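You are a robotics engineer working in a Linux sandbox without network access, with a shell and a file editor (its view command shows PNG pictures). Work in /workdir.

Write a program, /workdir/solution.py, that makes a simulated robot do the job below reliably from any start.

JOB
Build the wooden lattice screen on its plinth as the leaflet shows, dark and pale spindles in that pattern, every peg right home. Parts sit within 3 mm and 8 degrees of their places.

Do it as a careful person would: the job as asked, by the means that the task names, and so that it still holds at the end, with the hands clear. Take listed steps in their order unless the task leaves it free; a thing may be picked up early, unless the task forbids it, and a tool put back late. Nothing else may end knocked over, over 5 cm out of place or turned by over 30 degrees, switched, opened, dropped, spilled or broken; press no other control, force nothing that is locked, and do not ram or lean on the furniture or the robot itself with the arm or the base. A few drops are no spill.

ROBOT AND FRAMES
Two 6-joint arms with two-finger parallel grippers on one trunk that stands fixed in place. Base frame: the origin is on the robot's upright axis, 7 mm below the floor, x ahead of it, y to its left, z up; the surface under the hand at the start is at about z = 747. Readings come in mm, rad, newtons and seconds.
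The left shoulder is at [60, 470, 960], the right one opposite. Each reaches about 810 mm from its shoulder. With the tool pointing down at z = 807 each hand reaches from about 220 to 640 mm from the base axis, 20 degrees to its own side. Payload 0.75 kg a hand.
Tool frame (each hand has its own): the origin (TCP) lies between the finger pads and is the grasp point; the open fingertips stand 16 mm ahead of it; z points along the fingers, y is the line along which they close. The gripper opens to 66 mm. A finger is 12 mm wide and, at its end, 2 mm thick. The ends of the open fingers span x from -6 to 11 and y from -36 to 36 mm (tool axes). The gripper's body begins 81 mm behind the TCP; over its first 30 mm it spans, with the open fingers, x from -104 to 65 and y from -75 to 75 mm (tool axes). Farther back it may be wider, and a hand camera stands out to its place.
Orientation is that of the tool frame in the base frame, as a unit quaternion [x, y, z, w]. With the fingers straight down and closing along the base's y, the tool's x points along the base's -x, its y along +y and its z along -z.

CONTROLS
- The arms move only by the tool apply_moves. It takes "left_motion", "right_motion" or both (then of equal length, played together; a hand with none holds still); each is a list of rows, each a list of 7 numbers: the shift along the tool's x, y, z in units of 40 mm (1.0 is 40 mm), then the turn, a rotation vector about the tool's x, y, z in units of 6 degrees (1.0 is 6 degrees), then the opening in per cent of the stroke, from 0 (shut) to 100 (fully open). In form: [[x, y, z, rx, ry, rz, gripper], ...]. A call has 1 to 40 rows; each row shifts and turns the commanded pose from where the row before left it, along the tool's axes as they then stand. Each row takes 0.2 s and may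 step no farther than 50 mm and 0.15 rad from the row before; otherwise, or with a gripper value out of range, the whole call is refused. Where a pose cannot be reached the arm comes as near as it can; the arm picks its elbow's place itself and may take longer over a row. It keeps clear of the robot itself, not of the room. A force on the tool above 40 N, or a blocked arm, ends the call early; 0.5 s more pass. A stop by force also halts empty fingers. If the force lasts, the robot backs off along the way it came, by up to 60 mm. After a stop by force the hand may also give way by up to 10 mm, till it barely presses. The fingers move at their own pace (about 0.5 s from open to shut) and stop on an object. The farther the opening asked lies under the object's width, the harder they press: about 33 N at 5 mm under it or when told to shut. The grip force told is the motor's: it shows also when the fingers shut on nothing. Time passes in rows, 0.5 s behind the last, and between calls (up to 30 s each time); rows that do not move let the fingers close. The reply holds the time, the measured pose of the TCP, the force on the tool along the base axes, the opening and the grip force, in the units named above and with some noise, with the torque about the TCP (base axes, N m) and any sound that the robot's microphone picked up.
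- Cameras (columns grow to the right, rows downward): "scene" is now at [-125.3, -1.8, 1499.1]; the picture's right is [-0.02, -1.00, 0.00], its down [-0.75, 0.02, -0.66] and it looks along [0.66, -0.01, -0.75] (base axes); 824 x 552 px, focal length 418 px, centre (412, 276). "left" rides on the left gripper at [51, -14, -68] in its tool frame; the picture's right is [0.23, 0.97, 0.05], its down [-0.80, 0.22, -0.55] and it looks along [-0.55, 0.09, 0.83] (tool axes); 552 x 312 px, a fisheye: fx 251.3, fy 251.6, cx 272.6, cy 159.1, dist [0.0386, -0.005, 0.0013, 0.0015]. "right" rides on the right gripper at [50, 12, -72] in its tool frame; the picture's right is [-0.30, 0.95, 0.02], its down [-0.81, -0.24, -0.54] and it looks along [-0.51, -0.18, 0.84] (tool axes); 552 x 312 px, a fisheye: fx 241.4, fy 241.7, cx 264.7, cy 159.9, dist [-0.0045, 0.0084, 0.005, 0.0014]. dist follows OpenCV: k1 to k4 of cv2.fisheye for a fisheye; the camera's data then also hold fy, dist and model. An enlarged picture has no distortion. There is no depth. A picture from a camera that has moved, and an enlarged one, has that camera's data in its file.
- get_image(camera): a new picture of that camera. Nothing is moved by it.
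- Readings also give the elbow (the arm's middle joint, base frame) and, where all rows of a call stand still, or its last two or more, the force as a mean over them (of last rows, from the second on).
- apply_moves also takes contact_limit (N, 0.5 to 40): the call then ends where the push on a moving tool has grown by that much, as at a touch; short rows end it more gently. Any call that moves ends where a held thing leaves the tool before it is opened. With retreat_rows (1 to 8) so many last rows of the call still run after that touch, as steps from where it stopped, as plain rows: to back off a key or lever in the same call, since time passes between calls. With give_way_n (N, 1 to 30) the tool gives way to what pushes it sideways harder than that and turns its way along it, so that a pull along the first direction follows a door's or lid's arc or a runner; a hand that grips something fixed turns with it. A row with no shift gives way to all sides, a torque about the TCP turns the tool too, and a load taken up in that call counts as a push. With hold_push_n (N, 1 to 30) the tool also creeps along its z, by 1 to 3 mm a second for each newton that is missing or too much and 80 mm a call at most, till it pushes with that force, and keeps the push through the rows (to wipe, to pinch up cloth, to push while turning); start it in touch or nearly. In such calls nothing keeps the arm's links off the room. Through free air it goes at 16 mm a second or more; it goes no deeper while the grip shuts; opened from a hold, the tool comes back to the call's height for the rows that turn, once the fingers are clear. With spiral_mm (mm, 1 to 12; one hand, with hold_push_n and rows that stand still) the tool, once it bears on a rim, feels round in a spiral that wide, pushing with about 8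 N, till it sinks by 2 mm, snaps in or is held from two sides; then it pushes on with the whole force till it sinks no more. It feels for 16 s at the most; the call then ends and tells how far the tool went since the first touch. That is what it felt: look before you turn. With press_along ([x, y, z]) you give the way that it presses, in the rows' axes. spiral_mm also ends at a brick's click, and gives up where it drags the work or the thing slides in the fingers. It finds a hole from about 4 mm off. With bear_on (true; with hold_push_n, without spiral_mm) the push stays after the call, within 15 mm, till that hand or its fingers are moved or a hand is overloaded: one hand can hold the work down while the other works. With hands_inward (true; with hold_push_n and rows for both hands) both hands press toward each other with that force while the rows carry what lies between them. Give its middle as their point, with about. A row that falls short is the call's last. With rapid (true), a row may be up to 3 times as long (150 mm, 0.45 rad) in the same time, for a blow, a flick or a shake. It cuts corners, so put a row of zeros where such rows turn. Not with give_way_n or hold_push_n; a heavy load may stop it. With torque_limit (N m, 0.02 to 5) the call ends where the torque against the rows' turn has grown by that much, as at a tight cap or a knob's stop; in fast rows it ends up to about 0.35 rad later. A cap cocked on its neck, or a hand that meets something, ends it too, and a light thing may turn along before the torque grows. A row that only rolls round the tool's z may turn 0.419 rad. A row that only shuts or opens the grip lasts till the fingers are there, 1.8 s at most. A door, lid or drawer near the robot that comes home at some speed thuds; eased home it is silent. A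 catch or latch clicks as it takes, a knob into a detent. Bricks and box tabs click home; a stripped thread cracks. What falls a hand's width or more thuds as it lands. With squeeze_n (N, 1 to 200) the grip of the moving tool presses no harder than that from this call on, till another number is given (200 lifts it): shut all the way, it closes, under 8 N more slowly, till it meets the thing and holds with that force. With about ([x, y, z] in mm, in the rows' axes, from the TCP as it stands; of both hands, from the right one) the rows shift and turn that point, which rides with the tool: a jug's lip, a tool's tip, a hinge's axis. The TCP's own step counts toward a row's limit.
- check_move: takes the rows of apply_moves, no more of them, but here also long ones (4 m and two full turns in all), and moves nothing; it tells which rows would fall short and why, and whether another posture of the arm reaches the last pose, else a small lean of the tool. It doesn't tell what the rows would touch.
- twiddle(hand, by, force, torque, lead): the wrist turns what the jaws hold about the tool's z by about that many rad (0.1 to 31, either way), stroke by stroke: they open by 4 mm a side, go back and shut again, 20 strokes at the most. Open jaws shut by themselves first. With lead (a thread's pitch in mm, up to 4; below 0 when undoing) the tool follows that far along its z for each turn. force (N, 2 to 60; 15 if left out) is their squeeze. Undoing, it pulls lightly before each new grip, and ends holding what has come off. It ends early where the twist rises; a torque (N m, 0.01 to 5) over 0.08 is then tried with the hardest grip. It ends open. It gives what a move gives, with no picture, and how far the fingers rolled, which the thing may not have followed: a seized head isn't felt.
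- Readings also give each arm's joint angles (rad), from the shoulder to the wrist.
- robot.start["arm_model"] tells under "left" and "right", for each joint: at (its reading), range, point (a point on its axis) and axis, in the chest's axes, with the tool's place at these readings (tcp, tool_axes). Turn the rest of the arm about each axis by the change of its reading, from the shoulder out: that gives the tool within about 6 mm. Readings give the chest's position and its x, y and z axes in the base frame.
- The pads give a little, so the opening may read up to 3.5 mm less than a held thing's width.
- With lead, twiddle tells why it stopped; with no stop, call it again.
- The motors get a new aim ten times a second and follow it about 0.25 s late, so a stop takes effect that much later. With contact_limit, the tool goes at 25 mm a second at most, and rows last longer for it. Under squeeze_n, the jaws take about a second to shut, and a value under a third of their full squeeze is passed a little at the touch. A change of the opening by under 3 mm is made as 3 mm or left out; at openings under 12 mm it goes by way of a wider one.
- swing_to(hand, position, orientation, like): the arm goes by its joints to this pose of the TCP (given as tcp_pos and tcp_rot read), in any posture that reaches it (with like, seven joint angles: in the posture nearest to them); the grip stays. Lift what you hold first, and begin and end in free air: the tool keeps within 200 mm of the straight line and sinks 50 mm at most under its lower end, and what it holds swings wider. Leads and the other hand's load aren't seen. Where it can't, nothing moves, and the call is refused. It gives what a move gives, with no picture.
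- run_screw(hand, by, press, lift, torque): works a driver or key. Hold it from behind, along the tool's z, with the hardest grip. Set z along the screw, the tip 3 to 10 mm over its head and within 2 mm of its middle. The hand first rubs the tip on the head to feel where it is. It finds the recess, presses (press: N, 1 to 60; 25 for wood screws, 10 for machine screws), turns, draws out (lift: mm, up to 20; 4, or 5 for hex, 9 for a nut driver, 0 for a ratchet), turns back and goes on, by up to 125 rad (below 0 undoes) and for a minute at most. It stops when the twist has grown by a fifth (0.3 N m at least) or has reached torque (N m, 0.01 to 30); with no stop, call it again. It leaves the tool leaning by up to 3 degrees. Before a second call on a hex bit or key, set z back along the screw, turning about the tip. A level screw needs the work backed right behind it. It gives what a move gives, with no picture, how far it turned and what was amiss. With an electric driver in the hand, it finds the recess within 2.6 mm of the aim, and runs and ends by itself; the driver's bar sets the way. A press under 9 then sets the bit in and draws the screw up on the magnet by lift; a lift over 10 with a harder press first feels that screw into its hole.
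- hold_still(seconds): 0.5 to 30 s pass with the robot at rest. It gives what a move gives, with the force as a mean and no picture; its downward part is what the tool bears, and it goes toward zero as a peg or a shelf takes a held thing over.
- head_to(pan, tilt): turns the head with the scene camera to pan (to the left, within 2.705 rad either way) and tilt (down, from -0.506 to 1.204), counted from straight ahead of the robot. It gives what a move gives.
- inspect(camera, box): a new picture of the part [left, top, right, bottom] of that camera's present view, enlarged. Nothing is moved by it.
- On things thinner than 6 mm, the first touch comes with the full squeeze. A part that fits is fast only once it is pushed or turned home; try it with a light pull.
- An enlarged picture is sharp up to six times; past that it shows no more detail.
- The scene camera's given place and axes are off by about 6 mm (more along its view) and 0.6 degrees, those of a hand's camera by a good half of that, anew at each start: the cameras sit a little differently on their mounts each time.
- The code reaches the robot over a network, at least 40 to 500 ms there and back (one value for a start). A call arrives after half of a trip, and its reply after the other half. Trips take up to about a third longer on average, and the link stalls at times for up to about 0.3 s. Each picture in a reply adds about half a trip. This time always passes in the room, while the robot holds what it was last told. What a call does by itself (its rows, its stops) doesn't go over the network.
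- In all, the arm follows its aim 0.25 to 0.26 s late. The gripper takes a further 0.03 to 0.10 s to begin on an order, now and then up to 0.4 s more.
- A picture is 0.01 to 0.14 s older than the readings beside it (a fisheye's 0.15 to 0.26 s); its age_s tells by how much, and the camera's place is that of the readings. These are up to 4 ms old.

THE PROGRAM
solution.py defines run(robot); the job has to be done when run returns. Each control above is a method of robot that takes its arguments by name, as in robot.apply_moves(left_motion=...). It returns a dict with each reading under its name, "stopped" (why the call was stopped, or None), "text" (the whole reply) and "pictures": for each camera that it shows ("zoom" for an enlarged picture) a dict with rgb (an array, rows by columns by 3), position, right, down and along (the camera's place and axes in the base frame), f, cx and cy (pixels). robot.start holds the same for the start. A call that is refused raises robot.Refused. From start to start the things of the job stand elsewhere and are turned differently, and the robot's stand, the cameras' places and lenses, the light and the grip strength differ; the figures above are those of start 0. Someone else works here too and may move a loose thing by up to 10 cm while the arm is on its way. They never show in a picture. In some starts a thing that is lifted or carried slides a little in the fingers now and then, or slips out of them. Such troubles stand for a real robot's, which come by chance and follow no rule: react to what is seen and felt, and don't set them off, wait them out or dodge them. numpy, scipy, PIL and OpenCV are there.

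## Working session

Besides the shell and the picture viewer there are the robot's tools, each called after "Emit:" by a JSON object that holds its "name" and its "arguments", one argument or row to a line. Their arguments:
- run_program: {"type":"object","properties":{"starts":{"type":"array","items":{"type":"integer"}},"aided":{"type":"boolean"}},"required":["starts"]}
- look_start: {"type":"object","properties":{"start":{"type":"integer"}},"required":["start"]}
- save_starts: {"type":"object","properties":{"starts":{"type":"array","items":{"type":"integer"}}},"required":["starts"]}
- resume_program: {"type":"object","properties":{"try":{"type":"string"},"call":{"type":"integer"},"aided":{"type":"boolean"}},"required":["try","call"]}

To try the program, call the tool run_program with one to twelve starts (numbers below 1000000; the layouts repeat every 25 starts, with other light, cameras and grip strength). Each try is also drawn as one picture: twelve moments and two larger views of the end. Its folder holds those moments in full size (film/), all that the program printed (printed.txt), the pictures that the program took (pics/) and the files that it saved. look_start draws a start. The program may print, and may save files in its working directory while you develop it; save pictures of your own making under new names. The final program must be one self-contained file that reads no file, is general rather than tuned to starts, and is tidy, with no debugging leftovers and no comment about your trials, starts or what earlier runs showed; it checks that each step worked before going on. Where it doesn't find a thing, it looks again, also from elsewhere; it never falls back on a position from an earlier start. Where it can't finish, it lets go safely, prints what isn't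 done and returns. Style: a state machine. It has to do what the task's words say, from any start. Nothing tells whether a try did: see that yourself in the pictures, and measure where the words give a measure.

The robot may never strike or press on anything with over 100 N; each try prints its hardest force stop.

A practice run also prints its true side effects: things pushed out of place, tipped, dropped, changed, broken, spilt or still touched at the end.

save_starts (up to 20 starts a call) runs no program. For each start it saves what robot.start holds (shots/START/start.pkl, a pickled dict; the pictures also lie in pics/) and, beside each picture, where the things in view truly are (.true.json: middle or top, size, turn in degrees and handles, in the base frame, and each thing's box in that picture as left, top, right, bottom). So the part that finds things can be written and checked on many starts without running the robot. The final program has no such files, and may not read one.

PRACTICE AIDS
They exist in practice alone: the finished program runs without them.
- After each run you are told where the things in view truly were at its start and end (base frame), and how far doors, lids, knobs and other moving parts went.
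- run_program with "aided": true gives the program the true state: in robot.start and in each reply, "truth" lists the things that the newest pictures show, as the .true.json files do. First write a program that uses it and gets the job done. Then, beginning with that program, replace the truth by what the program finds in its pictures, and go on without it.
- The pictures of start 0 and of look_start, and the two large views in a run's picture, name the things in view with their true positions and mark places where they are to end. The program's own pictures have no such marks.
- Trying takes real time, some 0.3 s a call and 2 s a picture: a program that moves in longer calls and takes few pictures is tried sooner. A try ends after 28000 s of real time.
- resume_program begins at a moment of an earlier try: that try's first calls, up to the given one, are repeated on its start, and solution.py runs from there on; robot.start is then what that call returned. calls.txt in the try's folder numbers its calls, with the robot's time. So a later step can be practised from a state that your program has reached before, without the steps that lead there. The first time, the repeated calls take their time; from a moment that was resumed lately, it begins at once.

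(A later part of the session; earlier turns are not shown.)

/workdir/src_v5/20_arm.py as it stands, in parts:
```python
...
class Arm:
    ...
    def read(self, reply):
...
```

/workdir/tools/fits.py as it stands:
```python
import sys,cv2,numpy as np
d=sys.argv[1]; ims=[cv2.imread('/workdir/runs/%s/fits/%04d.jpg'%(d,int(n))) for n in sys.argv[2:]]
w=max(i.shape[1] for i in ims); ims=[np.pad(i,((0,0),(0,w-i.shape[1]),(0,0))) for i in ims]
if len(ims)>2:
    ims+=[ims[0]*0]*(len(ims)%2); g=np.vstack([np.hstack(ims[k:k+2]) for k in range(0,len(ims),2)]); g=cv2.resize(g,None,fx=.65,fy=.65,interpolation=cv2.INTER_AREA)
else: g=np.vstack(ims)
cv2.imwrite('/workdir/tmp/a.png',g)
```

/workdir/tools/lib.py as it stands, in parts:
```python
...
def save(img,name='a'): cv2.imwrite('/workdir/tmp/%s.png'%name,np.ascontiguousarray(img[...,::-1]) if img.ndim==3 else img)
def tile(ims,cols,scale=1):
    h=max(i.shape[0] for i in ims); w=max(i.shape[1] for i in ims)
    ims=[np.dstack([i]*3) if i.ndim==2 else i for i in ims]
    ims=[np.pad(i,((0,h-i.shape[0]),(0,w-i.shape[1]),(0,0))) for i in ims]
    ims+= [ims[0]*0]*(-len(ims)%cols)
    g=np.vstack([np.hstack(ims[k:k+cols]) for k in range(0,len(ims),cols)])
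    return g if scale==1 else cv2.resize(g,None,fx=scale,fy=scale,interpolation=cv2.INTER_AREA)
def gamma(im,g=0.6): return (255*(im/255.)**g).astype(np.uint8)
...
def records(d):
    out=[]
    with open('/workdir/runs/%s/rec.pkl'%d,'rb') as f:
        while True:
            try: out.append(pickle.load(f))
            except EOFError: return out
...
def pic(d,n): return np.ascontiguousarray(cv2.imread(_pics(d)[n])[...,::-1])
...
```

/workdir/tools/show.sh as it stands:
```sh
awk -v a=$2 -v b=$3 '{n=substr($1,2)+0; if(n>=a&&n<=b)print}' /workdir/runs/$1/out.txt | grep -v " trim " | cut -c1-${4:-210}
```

```bash
cd /workdir && ls runs/030_start32/fits | awk '$1>"0635" && $1<"0830"' | tr '\n' ' '; cat tools/lib.py; python3 tools/fits.py 030_start32 641 648 650 687
```

```text
0636.jpg 0640.jpg 0641.jpg 0645.jpg 0648.jpg 0650.jpg 0654.jpg 0658.jpg 0659.jpg 0663.jpg 0667.jpg 0669.jpg 0673.jpg 0677.jpg 0678.jpg 0682.jpg 0685.jpg 0687.jpg 0691.jpg 0695.jpg 0696.jpg 0700.jpg 0704.jpg 0706.jpg 0710.jpg 0714.jpg 0715.jpg 0719.jpg 0723.jpg 0725.jpg 0729.jpg 0733.jpg 0741.jpg 0758.jpg 0764.jpg 0771.jpg 0776.jpg 0785.jpg 0789.jpg 0790.jpg 0794.jpg 0810.jpg 0814.jpg 0818.jpg 0819.jpg 0823.jpg # exec this: gives all of src + dev in the caller's globals
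import glob
for _f in sorted(glob.glob('/workdir/src/*.py'))+['/workdir/exp/dev.py']:
    exec(compile(open(_f).read(),_f,'exec'),globals())
def save(img,name='a'): cv2.imwrite('/workdir/tmp/%s.png'%name,np.ascontiguousarray(img[...,::-1]) if img.ndim==3 else img)
def tile(ims,cols,scale=1):
    h=max(i.shape[0] for i in ims); w=max(i.shape[1] for i in ims)
    ims=[np.dstack([i]*3) if i.ndim==2 else i for i in ims]
    ims=[np.pad(i,((0,h-i.shape[0]),(0,w-i.shape[1]),(0,0))) for i in ims]
    ims+= [ims[0]*0]*(-len(ims)%cols)
    g=np.vstack([np.hstack(ims[k:k+cols]) for k in range(0,len(ims),cols)])
    return g if scale==1 else cv2.resize(g,None,fx=scale,fy=scale,interpolation=cv2.INTER_AREA)
def gamma(im,g=0.6): return (255*(im/255.)**g).astype(np.uint8)
def rectify(v,origin,ex,ey,xr,yr,res,grid=10,g=0.7):
    xs=np.arange(xr[0],xr[1],res); ys=np.arange(yr[0],yr[1],res)
    P=origin+xs[None,:,None]*ex+ys[:,None,None]*ey
    im=gamma(cv2.remap(v.rgb,v.project(P).astype(np.float32),None,cv2.INTER_CUBIC),g).copy()
    o=im.copy()
    for x in np.arange(np.ceil(xr[0]/grid)*grid,xr[1],grid):
        c=int(round((x-xr[0])/res)); cv2.line(o,(c,0),(c,len(ys)),(0,255,255) if x else (255,0,0),1)
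    for y in np.arange(np.ceil(yr[0]/grid)*grid,yr[1],grid):
        c=int(round((y-yr[0])/res)); cv2.line(o,(0,c),(len(xs),c),(0,255,255) if y else (255,0,0),1)
    im=cv2.addWeighted(im,.7,o,.3,0)
    st=grid*(1 if grid/res>=28 else 2)
    for x in np.arange(np.ceil(xr[0]/st)*st,xr[1],st): cv2.putText(im,'%d'%x,(int((x-xr[0])/res)+1,10),0,.35,(255,255,0))
    for y in np.arange(np.ceil(yr[0]/st)*st,yr[1],st): cv2.putText(im,'%d'%y,(0,int((y-yr[0])/res)-1),0,.35,(255,255,0))
    return im
def records(d):
    out=[]
    with open('/workdir/runs/%s/rec.pkl'%d,'rb') as f:
        while True:
            try: out.append(pickle.load(f))
            except EOFError: return out
def tcp_of(r,side):
    x,y,z,w=unit(r[side+'_tcp_rot']); return frame(turn(unit([x,y,z])*2*np.arctan2(norm([x,y,z]),w)),r[side+'_tcp_pos'])
def truth_of(d,last=True):
    th={}
    for r in records(d):
        if isinstance(r[3],dict):
            for t in r[3].get('truth',[]) or []: th[(t['name'],tuple(t['centre']))]=t
    return list(th.values())
def crop(v,p,r,size=200,im=None):
    c=v.project(p); k=size/(2*r*v.f/norm(p-v.eye)); M=np.array([[k,0,size/2-k*c[0]],[0,k,size/2-k*c[1]]])
    return cv2.warpAffine(v.rgb if im is None else im,M,(size,size),flags=cv2.INTER_CUBIC)
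@functools.lru_cache(maxsize=None)
def _pics(d):
    fs=sorted(glob.glob('/workdir/runs/%s/pics/*_zoom.png'%d),key=lambda f:int(os.path.basename(f).split('_')[0]))
    ns=[r[0] for r in records(d) if r[1]=='inspect' and isinstance(r[3],dict)]
    return dict(zip(ns,fs[len(fs)-len(ns):]))
def pic(d,n): return np.ascontiguousarray(cv2.imread(_pics(d)[n])[...,::-1])
def views_of(d,B,lo,hi):
    out=[]
    for n,name,kw,r in records(d):
        if isinstance(r,dict) and 'left_tcp_pos' in r and n<=hi:
            for a in B.arms: a.read(r)
        if name=='inspect' and lo<=n<=hi:
            p=dict(r['pictures']['zoom']); p['rgb']=pic(d,n); o={'scene':B.head,'left':B.arms[0],'right':B.arms[1]}[kw['camera']]; v=View(p,o); v.n=n; out.append(v)
    return out
```

View /workdir/tmp/a.png

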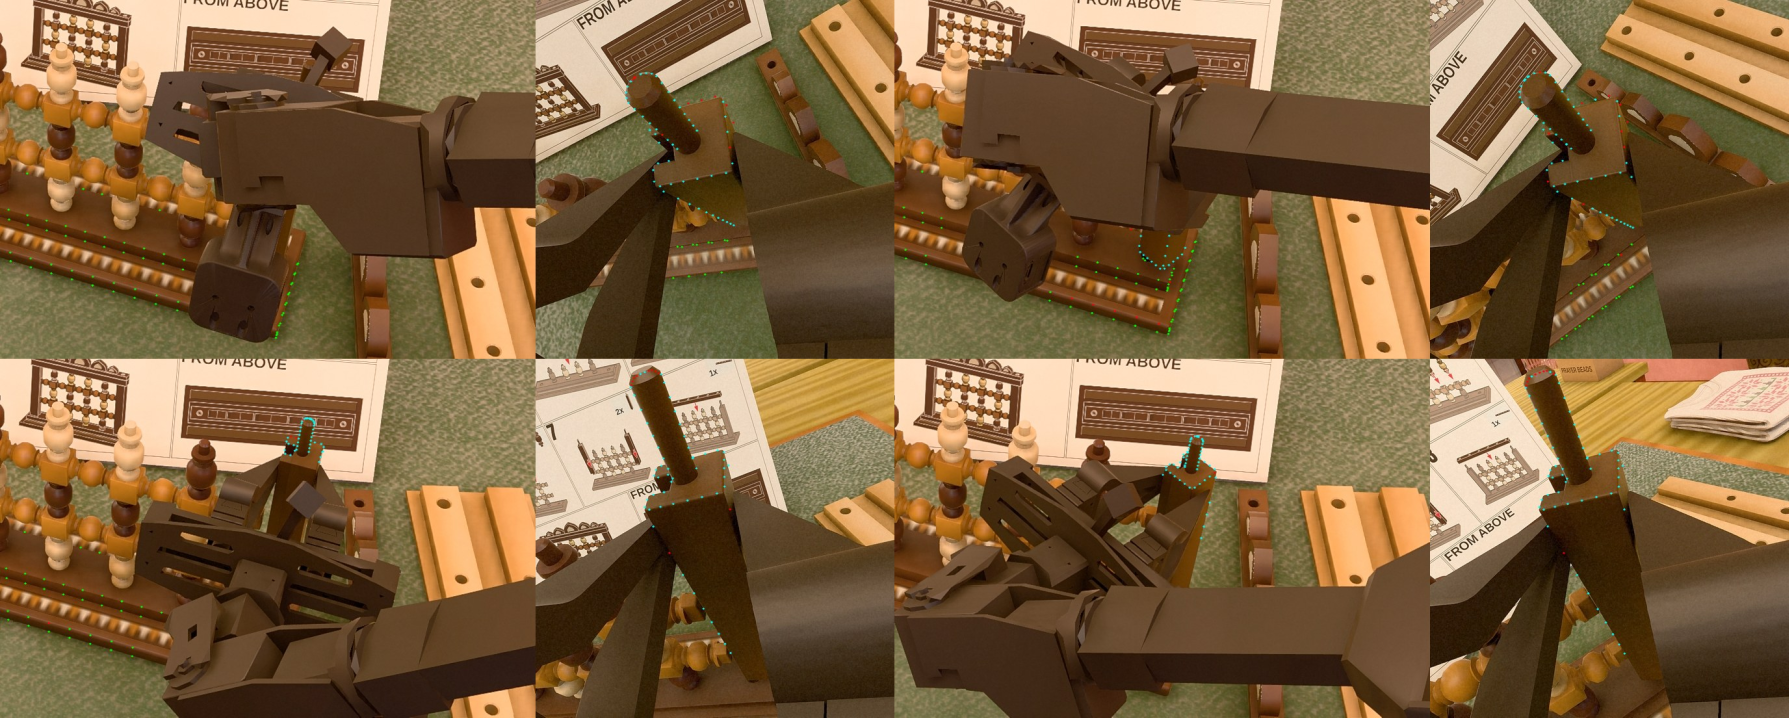

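```bash
cd /workdir; python3 tools/fits.py 030_start32 640 645 789 794; sh tools/show.sh 030_start32 726 800 200
```

```text
[726 1036s] AGAIN 5
[729 1037s]   gauge [(49, 0.74), (20, 0.72), (66, 0.69)] shift [0.12 0.1  0.03] err [-0.15  0.05 -0.33 -0.01 -0.   -0.01] part [ 0.88  0.54  2.58  1.11 -3.03  1.13]
[730 1042s]   brought [ 0.    0.   18.65] now [ 0.36  0.77 19.22 -0.01  0.8  19.22] out [0.76 0.65]
[733 1043s]   gauge [(65, 0.75), (13, 0.79), (68, 0.71)] shift [ 0.01  0.1  -0.01] err [ 0.71 -0.25 -0.07 -0.   -0.   -0.02] part [ 0.28 -0.33 -0.89 -0.12 -0.09 -0.17]
[735 1046s]   trimmed [ 0.41  0.13 -1.03 -0.11 -0.17  0.02]
[735 1046s]   brought [-0.5   0.07 14.65] now [-0.9  -0.06 15.67 -0.33 -0.45 15.67] out [0.76 0.65]
[736 1048s]   brought [-0.79  0.1   6.65] now [ 1.79 -0.91 10.32  0.56 -0.   10.32] out [0.76 0.65]
[737 1050s]   pressed [ 2.63 -1.13 10.26  0.85  0.78 10.24]
[738 1051s]   pressed [ 1.82 -1.44 10.57  0.07  1.7  10.54]
[741 1053s]   gauge [(54, 0.76), (12, 0.81), (65, 0.71)] shift [-0.03 -0.11 -0.01] err [ 0.69 -0.24  0.01  0.    0.   -0.01] part [ 0.02 -0.2  -0.37 -0.14 -0.86 -0.1 ]
[741 1053s]   inserted [-0.67 -0.72 10.83  0.52  2.01 10.81]
[742 1055s] AGAIN 6
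[742 1055s] SETBACK try_again the stile does not go home
[744 1059s] route 1 0.0
[753 1061s]   plinth again 0.767530329371251 [-0.03  0.23  0.    0.    0.   -0.1 ]
[755 1061s]     absent stile 0.25 0.95
[755 1061s]     absent rail 0.26 0.84
[755 1061s]     absent crest 0.25 0.9
[755 1061s]     review stile 0.73 0.88 [0.35 0.88 0.07 0.36 0.79 0.07]
[755 1061s]     review pale spindle 0.75 0.94 [-1.07  0.91 -0.18 -0.99  1.08 -0.18]
[755 1061s]     review pale spindle 0.69 0.94 [-0.82  0.81 -0.07 -0.52  1.04 -0.07]
[755 1061s]     review dark spindle 0.74 0.87 [-1.    1.05 -0.4  -1.22  1.06 -0.4 ]
[755 1061s]     review dark spindle 0.81 0.94 [ 0.35  0.74 -0.09 -0.13  0.72 -0.09]
[755 1061s]   again rack None 0.9 0.62
[755 1061s]   again rack None 0.88 0.73
[755 1061s]   again rail None 0.84 0.66
[755 1061s]   again crest None 0.69 0.69
[755 1061s] stile 0.79782957 0.7410543433358778
[755 1061s] missing {}
[758 1068s]   held [np.float64(0.73)] [ 0.06  2.43  3.59  0.8  -0.84  0.26]
[758 1068s] REDIRECT [306.57 -61.85 751.62] 1.6180335524922067
[758 1068s] route 2 4.0
[758 1068s] REFUSED swing_to it found no way there; nothing moved
[764 1085s]   held [np.float64(0.72)] [-1.22  0.84  5.95  2.23 -0.72  0.53]
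[765 1088s]   trimmed [ 0.43  0.26 -0.87 -0.08 -0.22  0.23]
[765 1088s]   brought [0. 0. 5.] now [ 0.34 -0.34  6.07 -0.43 -0.26  5.87] out [0.6 0.8]
[766 1090s]   brought [-0. -0. -1.] now [0.73 0.99 1.84 0.75 0.99 0.79] out [0.61 0.8 ]
[771 1096s]   check [(82, 0.43), (92, 0.78)] [3.71 1.45 2.39 0.08 1.86 1.63]
[771 1096s] JOB 16 stile right cost 4.7 ((0, 0, 142), -80, 90, 0.0, 0) from [308.46 -60.2  753.63] to [ 444.39 -138.5   848.43]  [ 0.94  0.54  1.89  0.16  0.57 -0.65] [ 1.13  0.69  1.69 -1.52  1.38 -0
[771 1096s] route 1 4.230956203661816
[776 1104s]   refit [(85, 0.77), (82, 0.85)] [ 1.48  0.51 -2.26 -0.38 -0.44 -0.08] err [0.03 0.78 0.08]
[778 1108s]   at part [ 0.22  0.18  0.78  0.02 -0.07 -0.04]
[779 1109s]   shut 22.4 23.29471886677214
[780 1111s] route 2 8.383793112292404
[785 1118s]   gauge [(37, 0.76), (44, 0.73), (63, 0.74)] shift [ 0.13 -0.05  0.02] err [ 0.15  0.11  0.07 -0.    0.02  0.  ] part [ 0.05 -0.03 -0.56 -0.15 -0.23 -0.33]
[786 1120s]   brought [ -3.7  -10.36  18.65] now [ -3.4  -11.32  18.38  -3.33 -10.3   18.38] out [0.77 0.64]
[789 1122s]   gauge [(34, 0.74), (47, 0.76), (63, 0.74)] shift [-0.03  0.01  0.  ] err [-0.03  0.05 -0.08  0.01  0.    0.  ] part [ 0.47 -0.06 -0.13 -0.02 -0.11 -0.03]
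[790 1122s]   tongues [6.79 0.31 6.31 1.55]
[794 1129s]   gauge [(60, 0.77), (63, 0.73)] shift [0. 0. 0.] err [-0.5   0.02 -0.5   0.05 -0.02 -0.  ] part [-0.38  0.14  0.17 -0.04 -0.28  0.06]
[794 1129s] SETBACK engage the work is not as it was
[796 1133s] route 1 0.0
```

View /workdir/tmp/a.png

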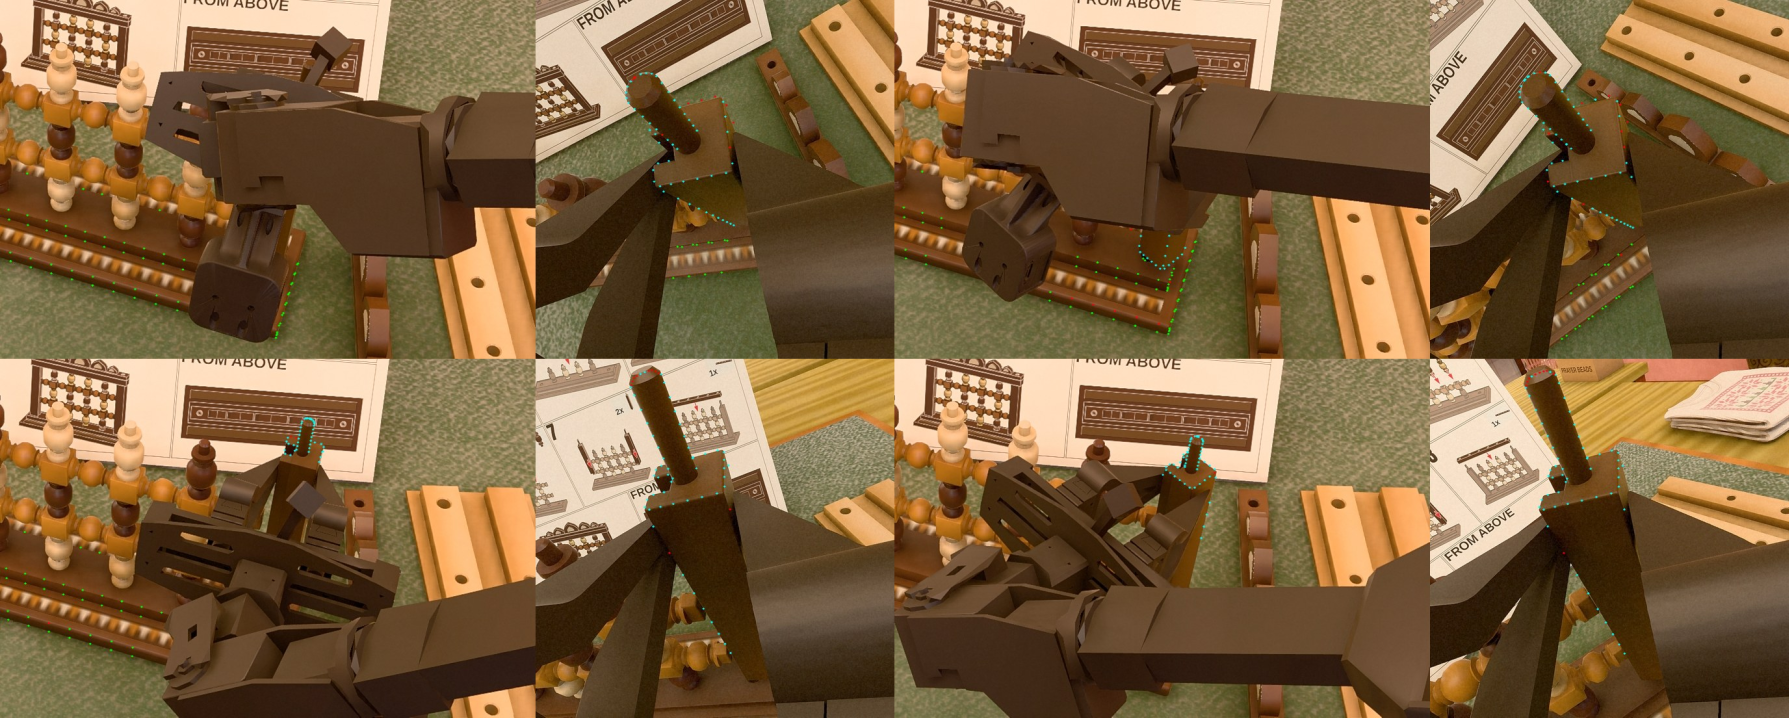

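```bash
cd /workdir
sh tools/show.sh 030_start25 340 412 190
```

```text
[344 490s]   check [(153, 0.79), (39, 0.72)] [ 0.03  0.2  -0.37  0.14  0.11 -0.38]
[344 490s] JOB 9 dark spindle left cost 2.6 ((0, 0, 0), -45, 0, 0, 0) from [274.46 271.96 784.05] to [491.5  -25.81 854.26]  [ 0.99  0.64  1.82 -0.34  1.41 -0.3 ] [0.75 0.77 1.26 0.74 0.5  2
[344 490s] route 1 0.0
[345 495s] route 2 4.0
[351 501s]   refit [(116, 0.74), (93, 0.69)] [ 0.35  0.46 -0.54 -0.69  0.12 -0.  ] err [-0.35 -1.32 -0.44]
[353 505s]   at part [ 0.25 -0.61 -0.46 -0.3  -0.15  0.03]
[354 506s]   shut 18.1 19.610513124029037
[355 508s] route 3 5.012855265759612
[361 516s]   gauge [(1000, 0.33), (363, 0.28), (89, 0.32), (98, 0.81)] shift [-0.14 -0.31  0.1 ] err [-0.39 -1.82  3.03 -0.   -0.11  0.06] part [-0.28  0.28 -0.89 -0.33  1.34 -0.33]
[362 518s]   brought [ 0.    0.   15.49] now [-0.43 -0.28 15.61 -0.53 -0.1  15.61] out [ 0.66 -0.75]
[365 520s]   gauge [(931, 0.33), (340, 0.3), (69, 0.51), (99, 0.78)] shift [ 0.59 -0.06 -0.08] err [ 0.92  0.66 -1.7   0.02 -0.   -0.01] part [-0.21  0.23  0.19 -0.02  0.07 -0.06]
[367 522s]   trimmed [-0.3   0.5  -0.78  0.1   0.18 -0.19]
[367 522s]   brought [-0.22  0.45 11.49] now [ 0.08 -0.05 12.26 -0.09  0.04 12.26] out [ 0.66 -0.76]
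[368 524s]   brought [-0.36  0.71  3.49] now [ 0.48 -0.68  4.04  0.29 -0.52  4.04] out [ 0.66 -0.76]
[369 525s]   brought [-0.  -0.  -0.5] now [ 2.57 -1.29  3.28  2.09 -0.94  3.28] out [ 0.66 -0.75]
[372 527s]   gauge [(879, 0.35), (331, 0.29), (70, 0.34), (99, 0.8)] shift [-0.74  0.05  0.05] err [ 1.22 -2.73 -0.37 -0.    0.01  0.13] part [ 0.15 -0.17 -0.34 -0.31  0.27 -0.26]
[372 527s]   inserted [ 3.58 -4.73  4.96  3.4  -4.    4.95]
[373 529s] AGAIN 1
[376 531s]   gauge [(964, 0.34), (392, 0.3), (69, 0.62), (96, 0.78)] shift [-0.17  0.04 -0.05] err [-0.03  0.6   0.04 -0.04 -0.02  0.15] part [-0.75  0.1   1.02  0.41 -0.85  0.37]
[377 532s]   brought [ 0.    0.   15.49] now [ 2.26 -2.27 20.05  1.78 -2.07 20.04] out [ 0.66 -0.76]
[380 534s]   gauge [(961, 0.34), (390, 0.29), (73, 0.62), (96, 0.76)] shift [0.27 0.14 0.03] err [ 1.34 -0.4  -1.66 -0.04  0.11  0.06] part [-0.16 -0.34  0.04 -0.13 -0.15 -0.06]
[388 543s]   trimmed [ 1.46 -0.15  2.21  0.52  0.07  0.08]
[388 543s]   brought [-0.22  0.45 11.49] now [-1.69  0.59  9.27 -1.76  1.08  9.27] out [ 0.65 -0.76]
[389 545s]   brought [-0.35  0.72  3.49] now [-2.85  2.55 -1.51 -2.24  2.38 -1.51] out [ 0.65 -0.76]
[390 546s]   brought [-0.  -0.  -0.5] now [-1.72  2.62 -5.42 -1.39  2.13 -5.42] out [ 0.66 -0.75]
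[393 548s]   gauge [(817, 0.35), (272, 0.3), (50, 0.55), (100, 0.77)] shift [-0.03 -0.16  0.07] err [ 0.4  -0.56 -1.83 -0.   -0.09  0.07] part [ 0.93  0.19 -0.85  0.08  0.38  0.03]
[393 548s]   inserted [-2.59  2.33 -4.35 -2.64  2.13 -4.35]
[394 550s] AGAIN 2
[397 552s]   gauge [(939, 0.35), (339, 0.28), (70, 0.56), (96, 0.64)] shift [-0.   -0.05 -0.06] err [-0.17  1.17  1.27  0.05 -0.05  0.03] part [-0.75  0.26  1.68 -0.06 -0.36 -0.11]
[398 554s]   brought [ 0.    0.   15.49] now [ 0.35  1.6  13.21  0.56  1.12 13.21] out [ 0.66 -0.75]
[401 556s]   gauge [(942, 0.34), (392, 0.3), (87, 0.36), (100, 0.76)] shift [0.04 0.19 0.03] err [ 2.26 -2.7   0.84 -0.01  0.02  0.06] part [ 1.13  0.06 -1.31  0.17  0.21  0.16]
[403 559s]   trimmed [-0.42 -0.49  0.67  0.07  0.14 -0.28]
[403 559s]   brought [-0.22  0.45 11.49] now [ 0.19  0.94 10.81  0.06  1.   10.81] out [ 0.66 -0.75]
[404 560s]   brought [-0.36  0.72  3.49] now [0.35 1.7  3.79 0.32 1.72 3.79] out [ 0.66 -0.75]
[405 562s]   brought [-0.  -0.  -0.5] now [-0.25  1.19 -0.57 -0.14  1.26 -0.57] out [ 0.66 -0.75]
[408 564s]   gauge [(827, 0.35), (299, 0.29), (45, 0.59), (99, 0.77)] shift [-0.04 -0.05 -0.03] err [ 0.2   0.18 -0.82 -0.   -0.04  0.07] part [-0.   -0.31  0.23 -0.3   0.14 -0.23]
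[408 564s]   inserted [-2.04  3.96 -2.4  -1.68  4.26 -2.4 ]
[409 566s] AGAIN 3
[412 568s]   gauge [(960, 0.35), (351, 0.28), (85, 0.38), (97, 0.76)] shift [ 0.04 -0.05  0.01] err [ 1.44 -1.82  0.45  0.01  0.09  0.12] part [ 1.91  0.2  -1.07  0.36  0.61  0.31]
```

```bash
cd /workdir && sh tools/show.sh 030_start25 318 344 190;  python3 tools/fits.py 030_start25 339 361 344 365; sh tools/show.sh 030_start25 454 472 150
```

```text
[320 462s]   refit [(173, 0.79), (43, 0.75)] [-0.28  0.13  0.47  0.06  0.18 -0.  ] err [-0.5  -0.68  0.12]
[322 466s]   at part [ 0.37  0.08 -1.15  0.11 -0.24 -0.11]
[323 467s]   shut 18.2 19.610513124029037
[324 469s] route 2 6.0
[329 475s]   gauge [(615, 0.66), (458, 0.74), (181, 0.79)] shift [ 0.03  0.1  -0.05] err [ 0.54  0.11 -0.84 -0.03 -0.14 -0.05] part [ 0.34  0.28  0.48 -0.35  0.62  0.3 ]
[330 477s]   brought [ 0.    0.   15.49] now [ 0.32  0.38 15.62  0.23  0.22 15.62] out [0.65 0.76]
[333 479s]   gauge [(526, 0.67), (467, 0.73), (181, 0.81)] shift [-0.03  0.03  0.  ] err [ 0.4  -0.04 -0.91 -0.01 -0.1  -0.08] part [-0.1  -0.08  0.05  0.02  0.03 -0.02]
[334 480s]   trimmed [-0.07 -0.36  0.67 -0.08 -0.04 -0.06]
[334 480s]   brought [-0.37 -0.34 11.49] now [-0.3   0.02 10.81 -0.26 -0.06 10.81] out [0.65 0.76]
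[335 482s]   brought [-0.58 -0.55  3.49] now [-0.84 -0.27  4.56 -0.8  -0.33  4.56] out [0.65 0.76]
[336 483s]   brought [-0.  -0.  -0.5] now [-0.58  0.53  1.08 -0.73  0.37  1.08] out [0.64 0.76]
[339 485s]   gauge [(457, 0.65), (486, 0.73), (164, 0.78)] shift [0.09 0.16 0.01] err [ 0.48  0.05 -0.87  0.   -0.15 -0.08] part [-0.12 -0.27  0.32 -0.09  0.17  0.08]
[339 485s]   inserted [-0.27  0.44  0.96 -0.27  0.28  0.96]
[344 490s]   check [(153, 0.79), (39, 0.72)] [ 0.03  0.2  -0.37  0.14  0.11 -0.38]
[344 490s] JOB 9 dark spindle left cost 2.6 ((0, 0, 0), -45, 0, 0, 0) from [274.46 271.96 784.05] to [491.5  -25.81 854.26]  [ 0.99  0.64  1.82 -0.34  1.41 -0.3 ] [0.75 0.77 1.26 0.74 0.5  2
[344 490s] route 1 0.0
[454 612s] AGAIN 6
[454 612s] SETBACK try_again the dark spindle does not go home
[456 615s] route 1 0.0
[456 615s] REFUSED swing_to it found no way there; nothing moved
[466 626s]   plinth again 0.7200306167242236 [ 0.16 -0.13  0.    0.    0.   -0.  ]
[468 626s]     absent dark spindle 0.35 0.94
[468 626s]     absent bar 0.29 1.0
[468 626s]     absent dark spindle 0.27 1.0
[468 626s]     absent dark spindle 0.33 1.0
[468 626s]     absent pale spindle 0.35 1.0
[468 626s]     absent pale spindle 0.21 1.0
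[468 626s]     absent stile 0.25 0.95
[468 626s]     absent stile 0.3 0.89
[468 626s]     review dark spindle 0.33 0.91 [-1.39  2.31 -0.24 -0.97  2.79 -0.24]
[468 626s]     review pale spindle 0.29 0.92 [-0.36 -2.67 -0.05 -0.69 -3.79 -0.06]
[468 626s]     review pale spindle 0.38 0.93 [0.21 1.92 0.08 0.09 1.62 0.08]
[468 626s]     review bar 0.24 1.0 [ 0.79  1.02  0.38  0.14  0.78 -0.25]
[468 626s]     review pale spindle 0.45 0.93 [3.86 0.07 0.92 4.5  1.2  0.91]
[468 626s]     review pale spindle 0.32 0.92 [-0.84 -0.52 -0.15 -0.75 -1.19 -0.15]
[468 626s]     review dark spindle 0.36 0.86 [-1.34 -0.24 -0.3  -1.49 -0.27 -0.3 ]
[468 626s]     review dark spindle 0.33 0.94 [ 2.64 -0.5   0.43  2.06 -1.13  0.43]
[468 626s]   again rack None 0.86 0.71
[468 626s]   again rack None 0.83 0.58
[468 626s]   again stile None 0.77 0.77
[468 626s]   again stile None 0.79 0.84
[468 626s]   again rail None 0.84 0.69
[468 626s]   again crest None 0.68 1.0
[468 626s]   again bar None 0.81 1.0
[468 626s]   again spindle dark 0.76 1.0
[468 626s]   again spindle pale 0.7 1.0
[468 626s]   again spindle pale 0.0 0.0
[468 626s]   again spindle pale 0.73 1.0
[468 626s] missing {'bar': 1, 'spindle': 8}
[471 634s]   held [np.float64(0.63)] [-0.57  1.18 -1.93 -0.22 -0.41 -0.32]
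[471 634s] REDIRECT [306.15 259.1  783.81] 0.1409215680367394
[471 634s] route 2 6.0
```

View /workdir/tmp/a.png

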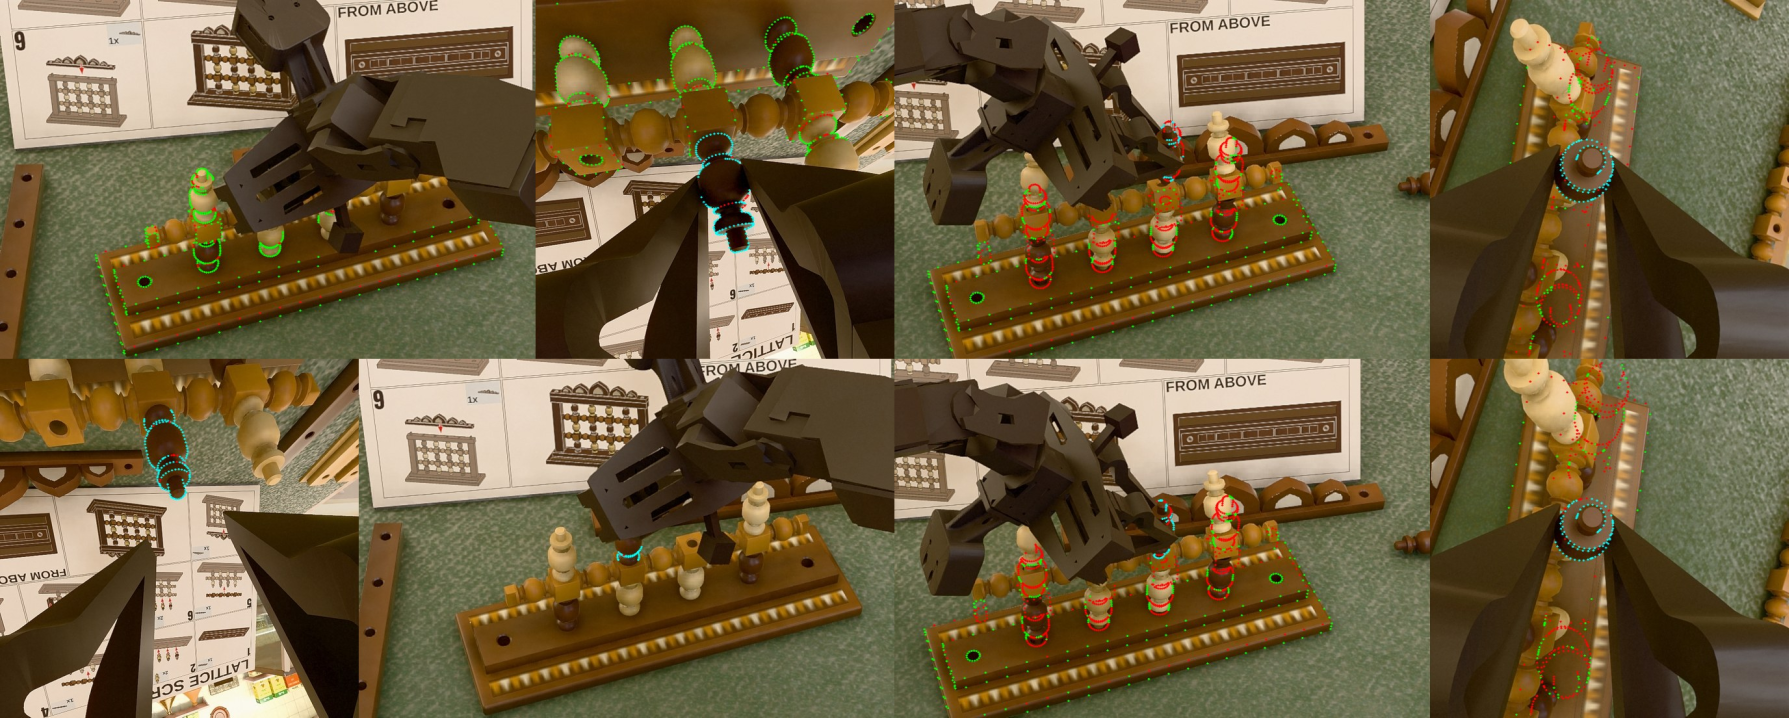

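```bash
cd /workdir && cat tools/watch.py; sed -n 338,362p runs/030_start25/calls.txt | cut -c1-150; python3 tools/watch.py 030_start25 484 -3 830 150 340 360
```

```text
# watch.py run x y z radius [lo hi] : scene zooms that show a point
exec(open('/workdir/tools/lib.py').read())
d=sys.argv[1]; p=np.array(sys.argv[2:5],float); r=float(sys.argv[5]); lo,hi=(map(int,sys.argv[6:8]) if len(sys.argv)>6 else (0,9999))
ims=[]
for n,name,kw,rep in records(d):
    if name=='inspect' and lo<=n<=hi and isinstance(rep,dict):
        z=rep['pictures']['zoom']; P=camera_pose(z); l=local(P,p)
        if l[2]<=0 or (kw['camera']!='scene' and len(sys.argv)<9): continue
        c=np.array([z['cx'],z['cy']])+z['f']*l[:2]/l[2]
        if not(20<c[0]<800 and 20<c[1]<530): continue
        im=pic(d,n); size=200; k=size/(2*r*z['f']/norm(l)); M=np.array([[k,0,size/2-k*c[0]],[0,k,size/2-k*c[1]]])
        o=gamma(cv2.warpAffine(im,M,(size,size),flags=cv2.INTER_CUBIC),.75).copy(); cv2.putText(o,str(n),(3,14),0,.5,(255,255,0)); ims.append(o)
print(len(ims)); ims=ims[::(len(ims)-1)//35+1]
save(tile(ims,7))
338 485.0 s hold_still
339 485.3 s inspect
340 486.8 s apply_moves
341 489.0 s apply_moves
342 490.2 s hold_still
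343 490.4 s inspect
344 490.8 s inspect
345 495.1 s swing_to
346 497.3 s swing_to
347 498.5 s swing_to
348 499.5 s apply_moves
349 500.7 s hold_still
350 501.0 s inspect
351 501.4 s inspect
352 503.1 s apply_moves
353 504.8 s apply_moves
354 506.0 s apply_moves
355 507.9 s apply_moves
356 509.2 s swing_to
357 512.9 s swing_to
358 514.0 s swing_to
359 514.3 s inspect
360 515.7 s hold_still
361 516.0 s inspect
362 517.9 s apply_moves
2
```

View /workdir/tmp/a.png

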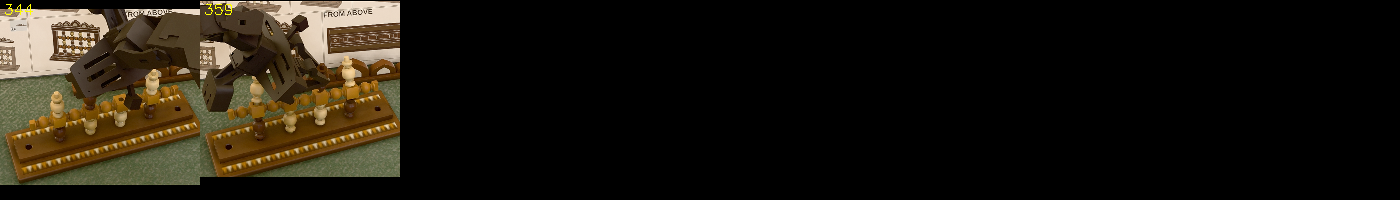

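```bash
cd /workdir && ls runs/030_start25/film runs/030_start25/pics | head -30 | tr '\n' ' '; cat > tmp/t2.py <<'E'
exec(open('/workdir/tools/lib.py').read())
d='030_start25'
for n,name,kw,r in records(d):
    if 338<=n<=362 and isinstance(r,dict) and name!='inspect':
        print(n,name,kw.get('hand',[k for k in kw if 'motion' in k]),r['left_tcp_pos'],r['right_tcp_pos'],r['left_ft_force'],r['right_ft_force'],r['right_opening'],[l for l in r['text'].split('\n') if 'sound' in l or 'heard' in l], list(r['pictures']))
a=pic(d,344)[150:552,130:830]; b=pic(d,359)[110:512,0:700]
save(tile([gamma(a,.7),gamma(b,.7)],2))
E
python3 tmp/t2.py
```

```text
runs/030_start25/film: 00_0s.png 01_41s.png 02_97s.png 03_207s.png 04_317s.png 05_485s.png 06_668s.png 07_871s.png 08_1082s.png 09_1352s.png 10_1674s.png 11_2054s.png  runs/030_start25/pics: 000_left.json 000_left.png 000_right.json 000_right.png 000_scene.json 000_scene.png 008_scene.json 008_scene.png 009_zoom.json 009_zoom.png 010_zoom.json 010_zoom.png 011_zoom.json 011_zoom.png 012_zoom.json 338 hold_still [] [253.2, 462.3, 1107.9] [478.4, 2.7, 862.7] [5.3, -0.8, 2.3] [-3.9, -4.6, 3.3] 18.2 [] []
340 apply_moves ['right_motion'] [253.2, 462.3, 1107.9] [479.0, 2.9, 863.1] [5.4, -1.3, 2.3] [-4.4, -4.6, 4.3] 33.2 [] []
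341 apply_moves ['right_motion'] [253.2, 462.3, 1107.9] [472.3, -1.6, 915.5] [6.4, -0.1, 1.8] [2.8, 3.7, -7.2] 33.2 [] []
342 hold_still [] [253.2, 462.3, 1107.9] [472.2, -1.7, 915.4] [6.1, 0.8, 2.5] [3.6, 4.0, -6.2] 33.2 [] []
345 swing_to right [253.2, 462.3, 1107.9] [243.5, -464.4, 1109.3] [5.8, -0.6, 3.0] [5.7, 0.3, 4.0] 33.2 [] []
346 swing_to left [281.4, 232.9, 918.7] [243.3, -464.3, 1109.1] [-5.3, 7.7, 1.3] [7.4, 1.2, 3.4] 33.2 [] []
347 swing_to left [270.3, 252.1, 834.3] [243.3, -464.3, 1109.1] [-3.2, 5.9, 2.4] [6.4, 0.3, 3.1] 33.2 [] []
348 apply_moves ['left_motion'] [270.2, 252.2, 834.0] [243.3, -464.3, 1109.1] [-3.3, 5.0, 2.4] [7.0, -0.4, 3.9] 33.2 [] []
349 hold_still [] [270.2, 252.2, 834.0] [243.3, -464.3, 1109.1] [-3.4, 4.1, 2.9] [6.7, 0.5, 4.5] 33.2 [] []
352 apply_moves ['left_motion'] [269.2, 257.3, 812.3] [243.3, -464.3, 1109.1] [1.0, -2.6, 3.6] [5.6, 0.7, 4.2] 33.2 [] []
353 apply_moves ['left_motion'] [269.0, 263.1, 784.2] [243.3, -464.3, 1109.1] [1.2, -1.3, 4.2] [5.2, 1.0, 4.4] 33.2 [] []
354 apply_moves ['left_motion'] [268.5, 263.7, 783.5] [243.3, -464.3, 1109.1] [1.8, -4.4, 5.3] [6.1, -0.4, 3.5] 33.2 [] []
355 apply_moves ['left_motion'] [269.6, 263.0, 825.3] [243.3, -464.3, 1109.1] [2.3, -2.5, -7.9] [6.3, 1.8, 4.1] 33.2 [] []
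356 swing_to left [275.7, 253.9, 853.1] [243.3, -464.3, 1109.1] [3.6, -6.1, -4.3] [6.7, 1.0, 3.4] 33.2 [] []
357 swing_to left [500.3, -15.3, 984.9] [243.3, -464.3, 1109.1] [5.1, -3.1, -5.9] [6.5, 0.5, 4.6] 33.2 [] []
358 swing_to left [497.2, -15.1, 890.3] [243.3, -464.3, 1109.1] [-1.5, 1.9, 4.5] [6.1, 1.0, 3.7] 33.2 [] []
360 hold_still [] [496.4, -15.5, 889.7] [243.3, -464.3, 1109.1] [-1.2, 2.6, 4.3] [5.9, 0.4, 3.9] 33.2 [] []
362 apply_moves ['left_motion'] [495.3, -14.9, 874.9] [243.3, -464.3, 1109.1] [-8.4, 7.1, 2.9] [6.3, 0.8, 3.2] 33.2 [] []
```

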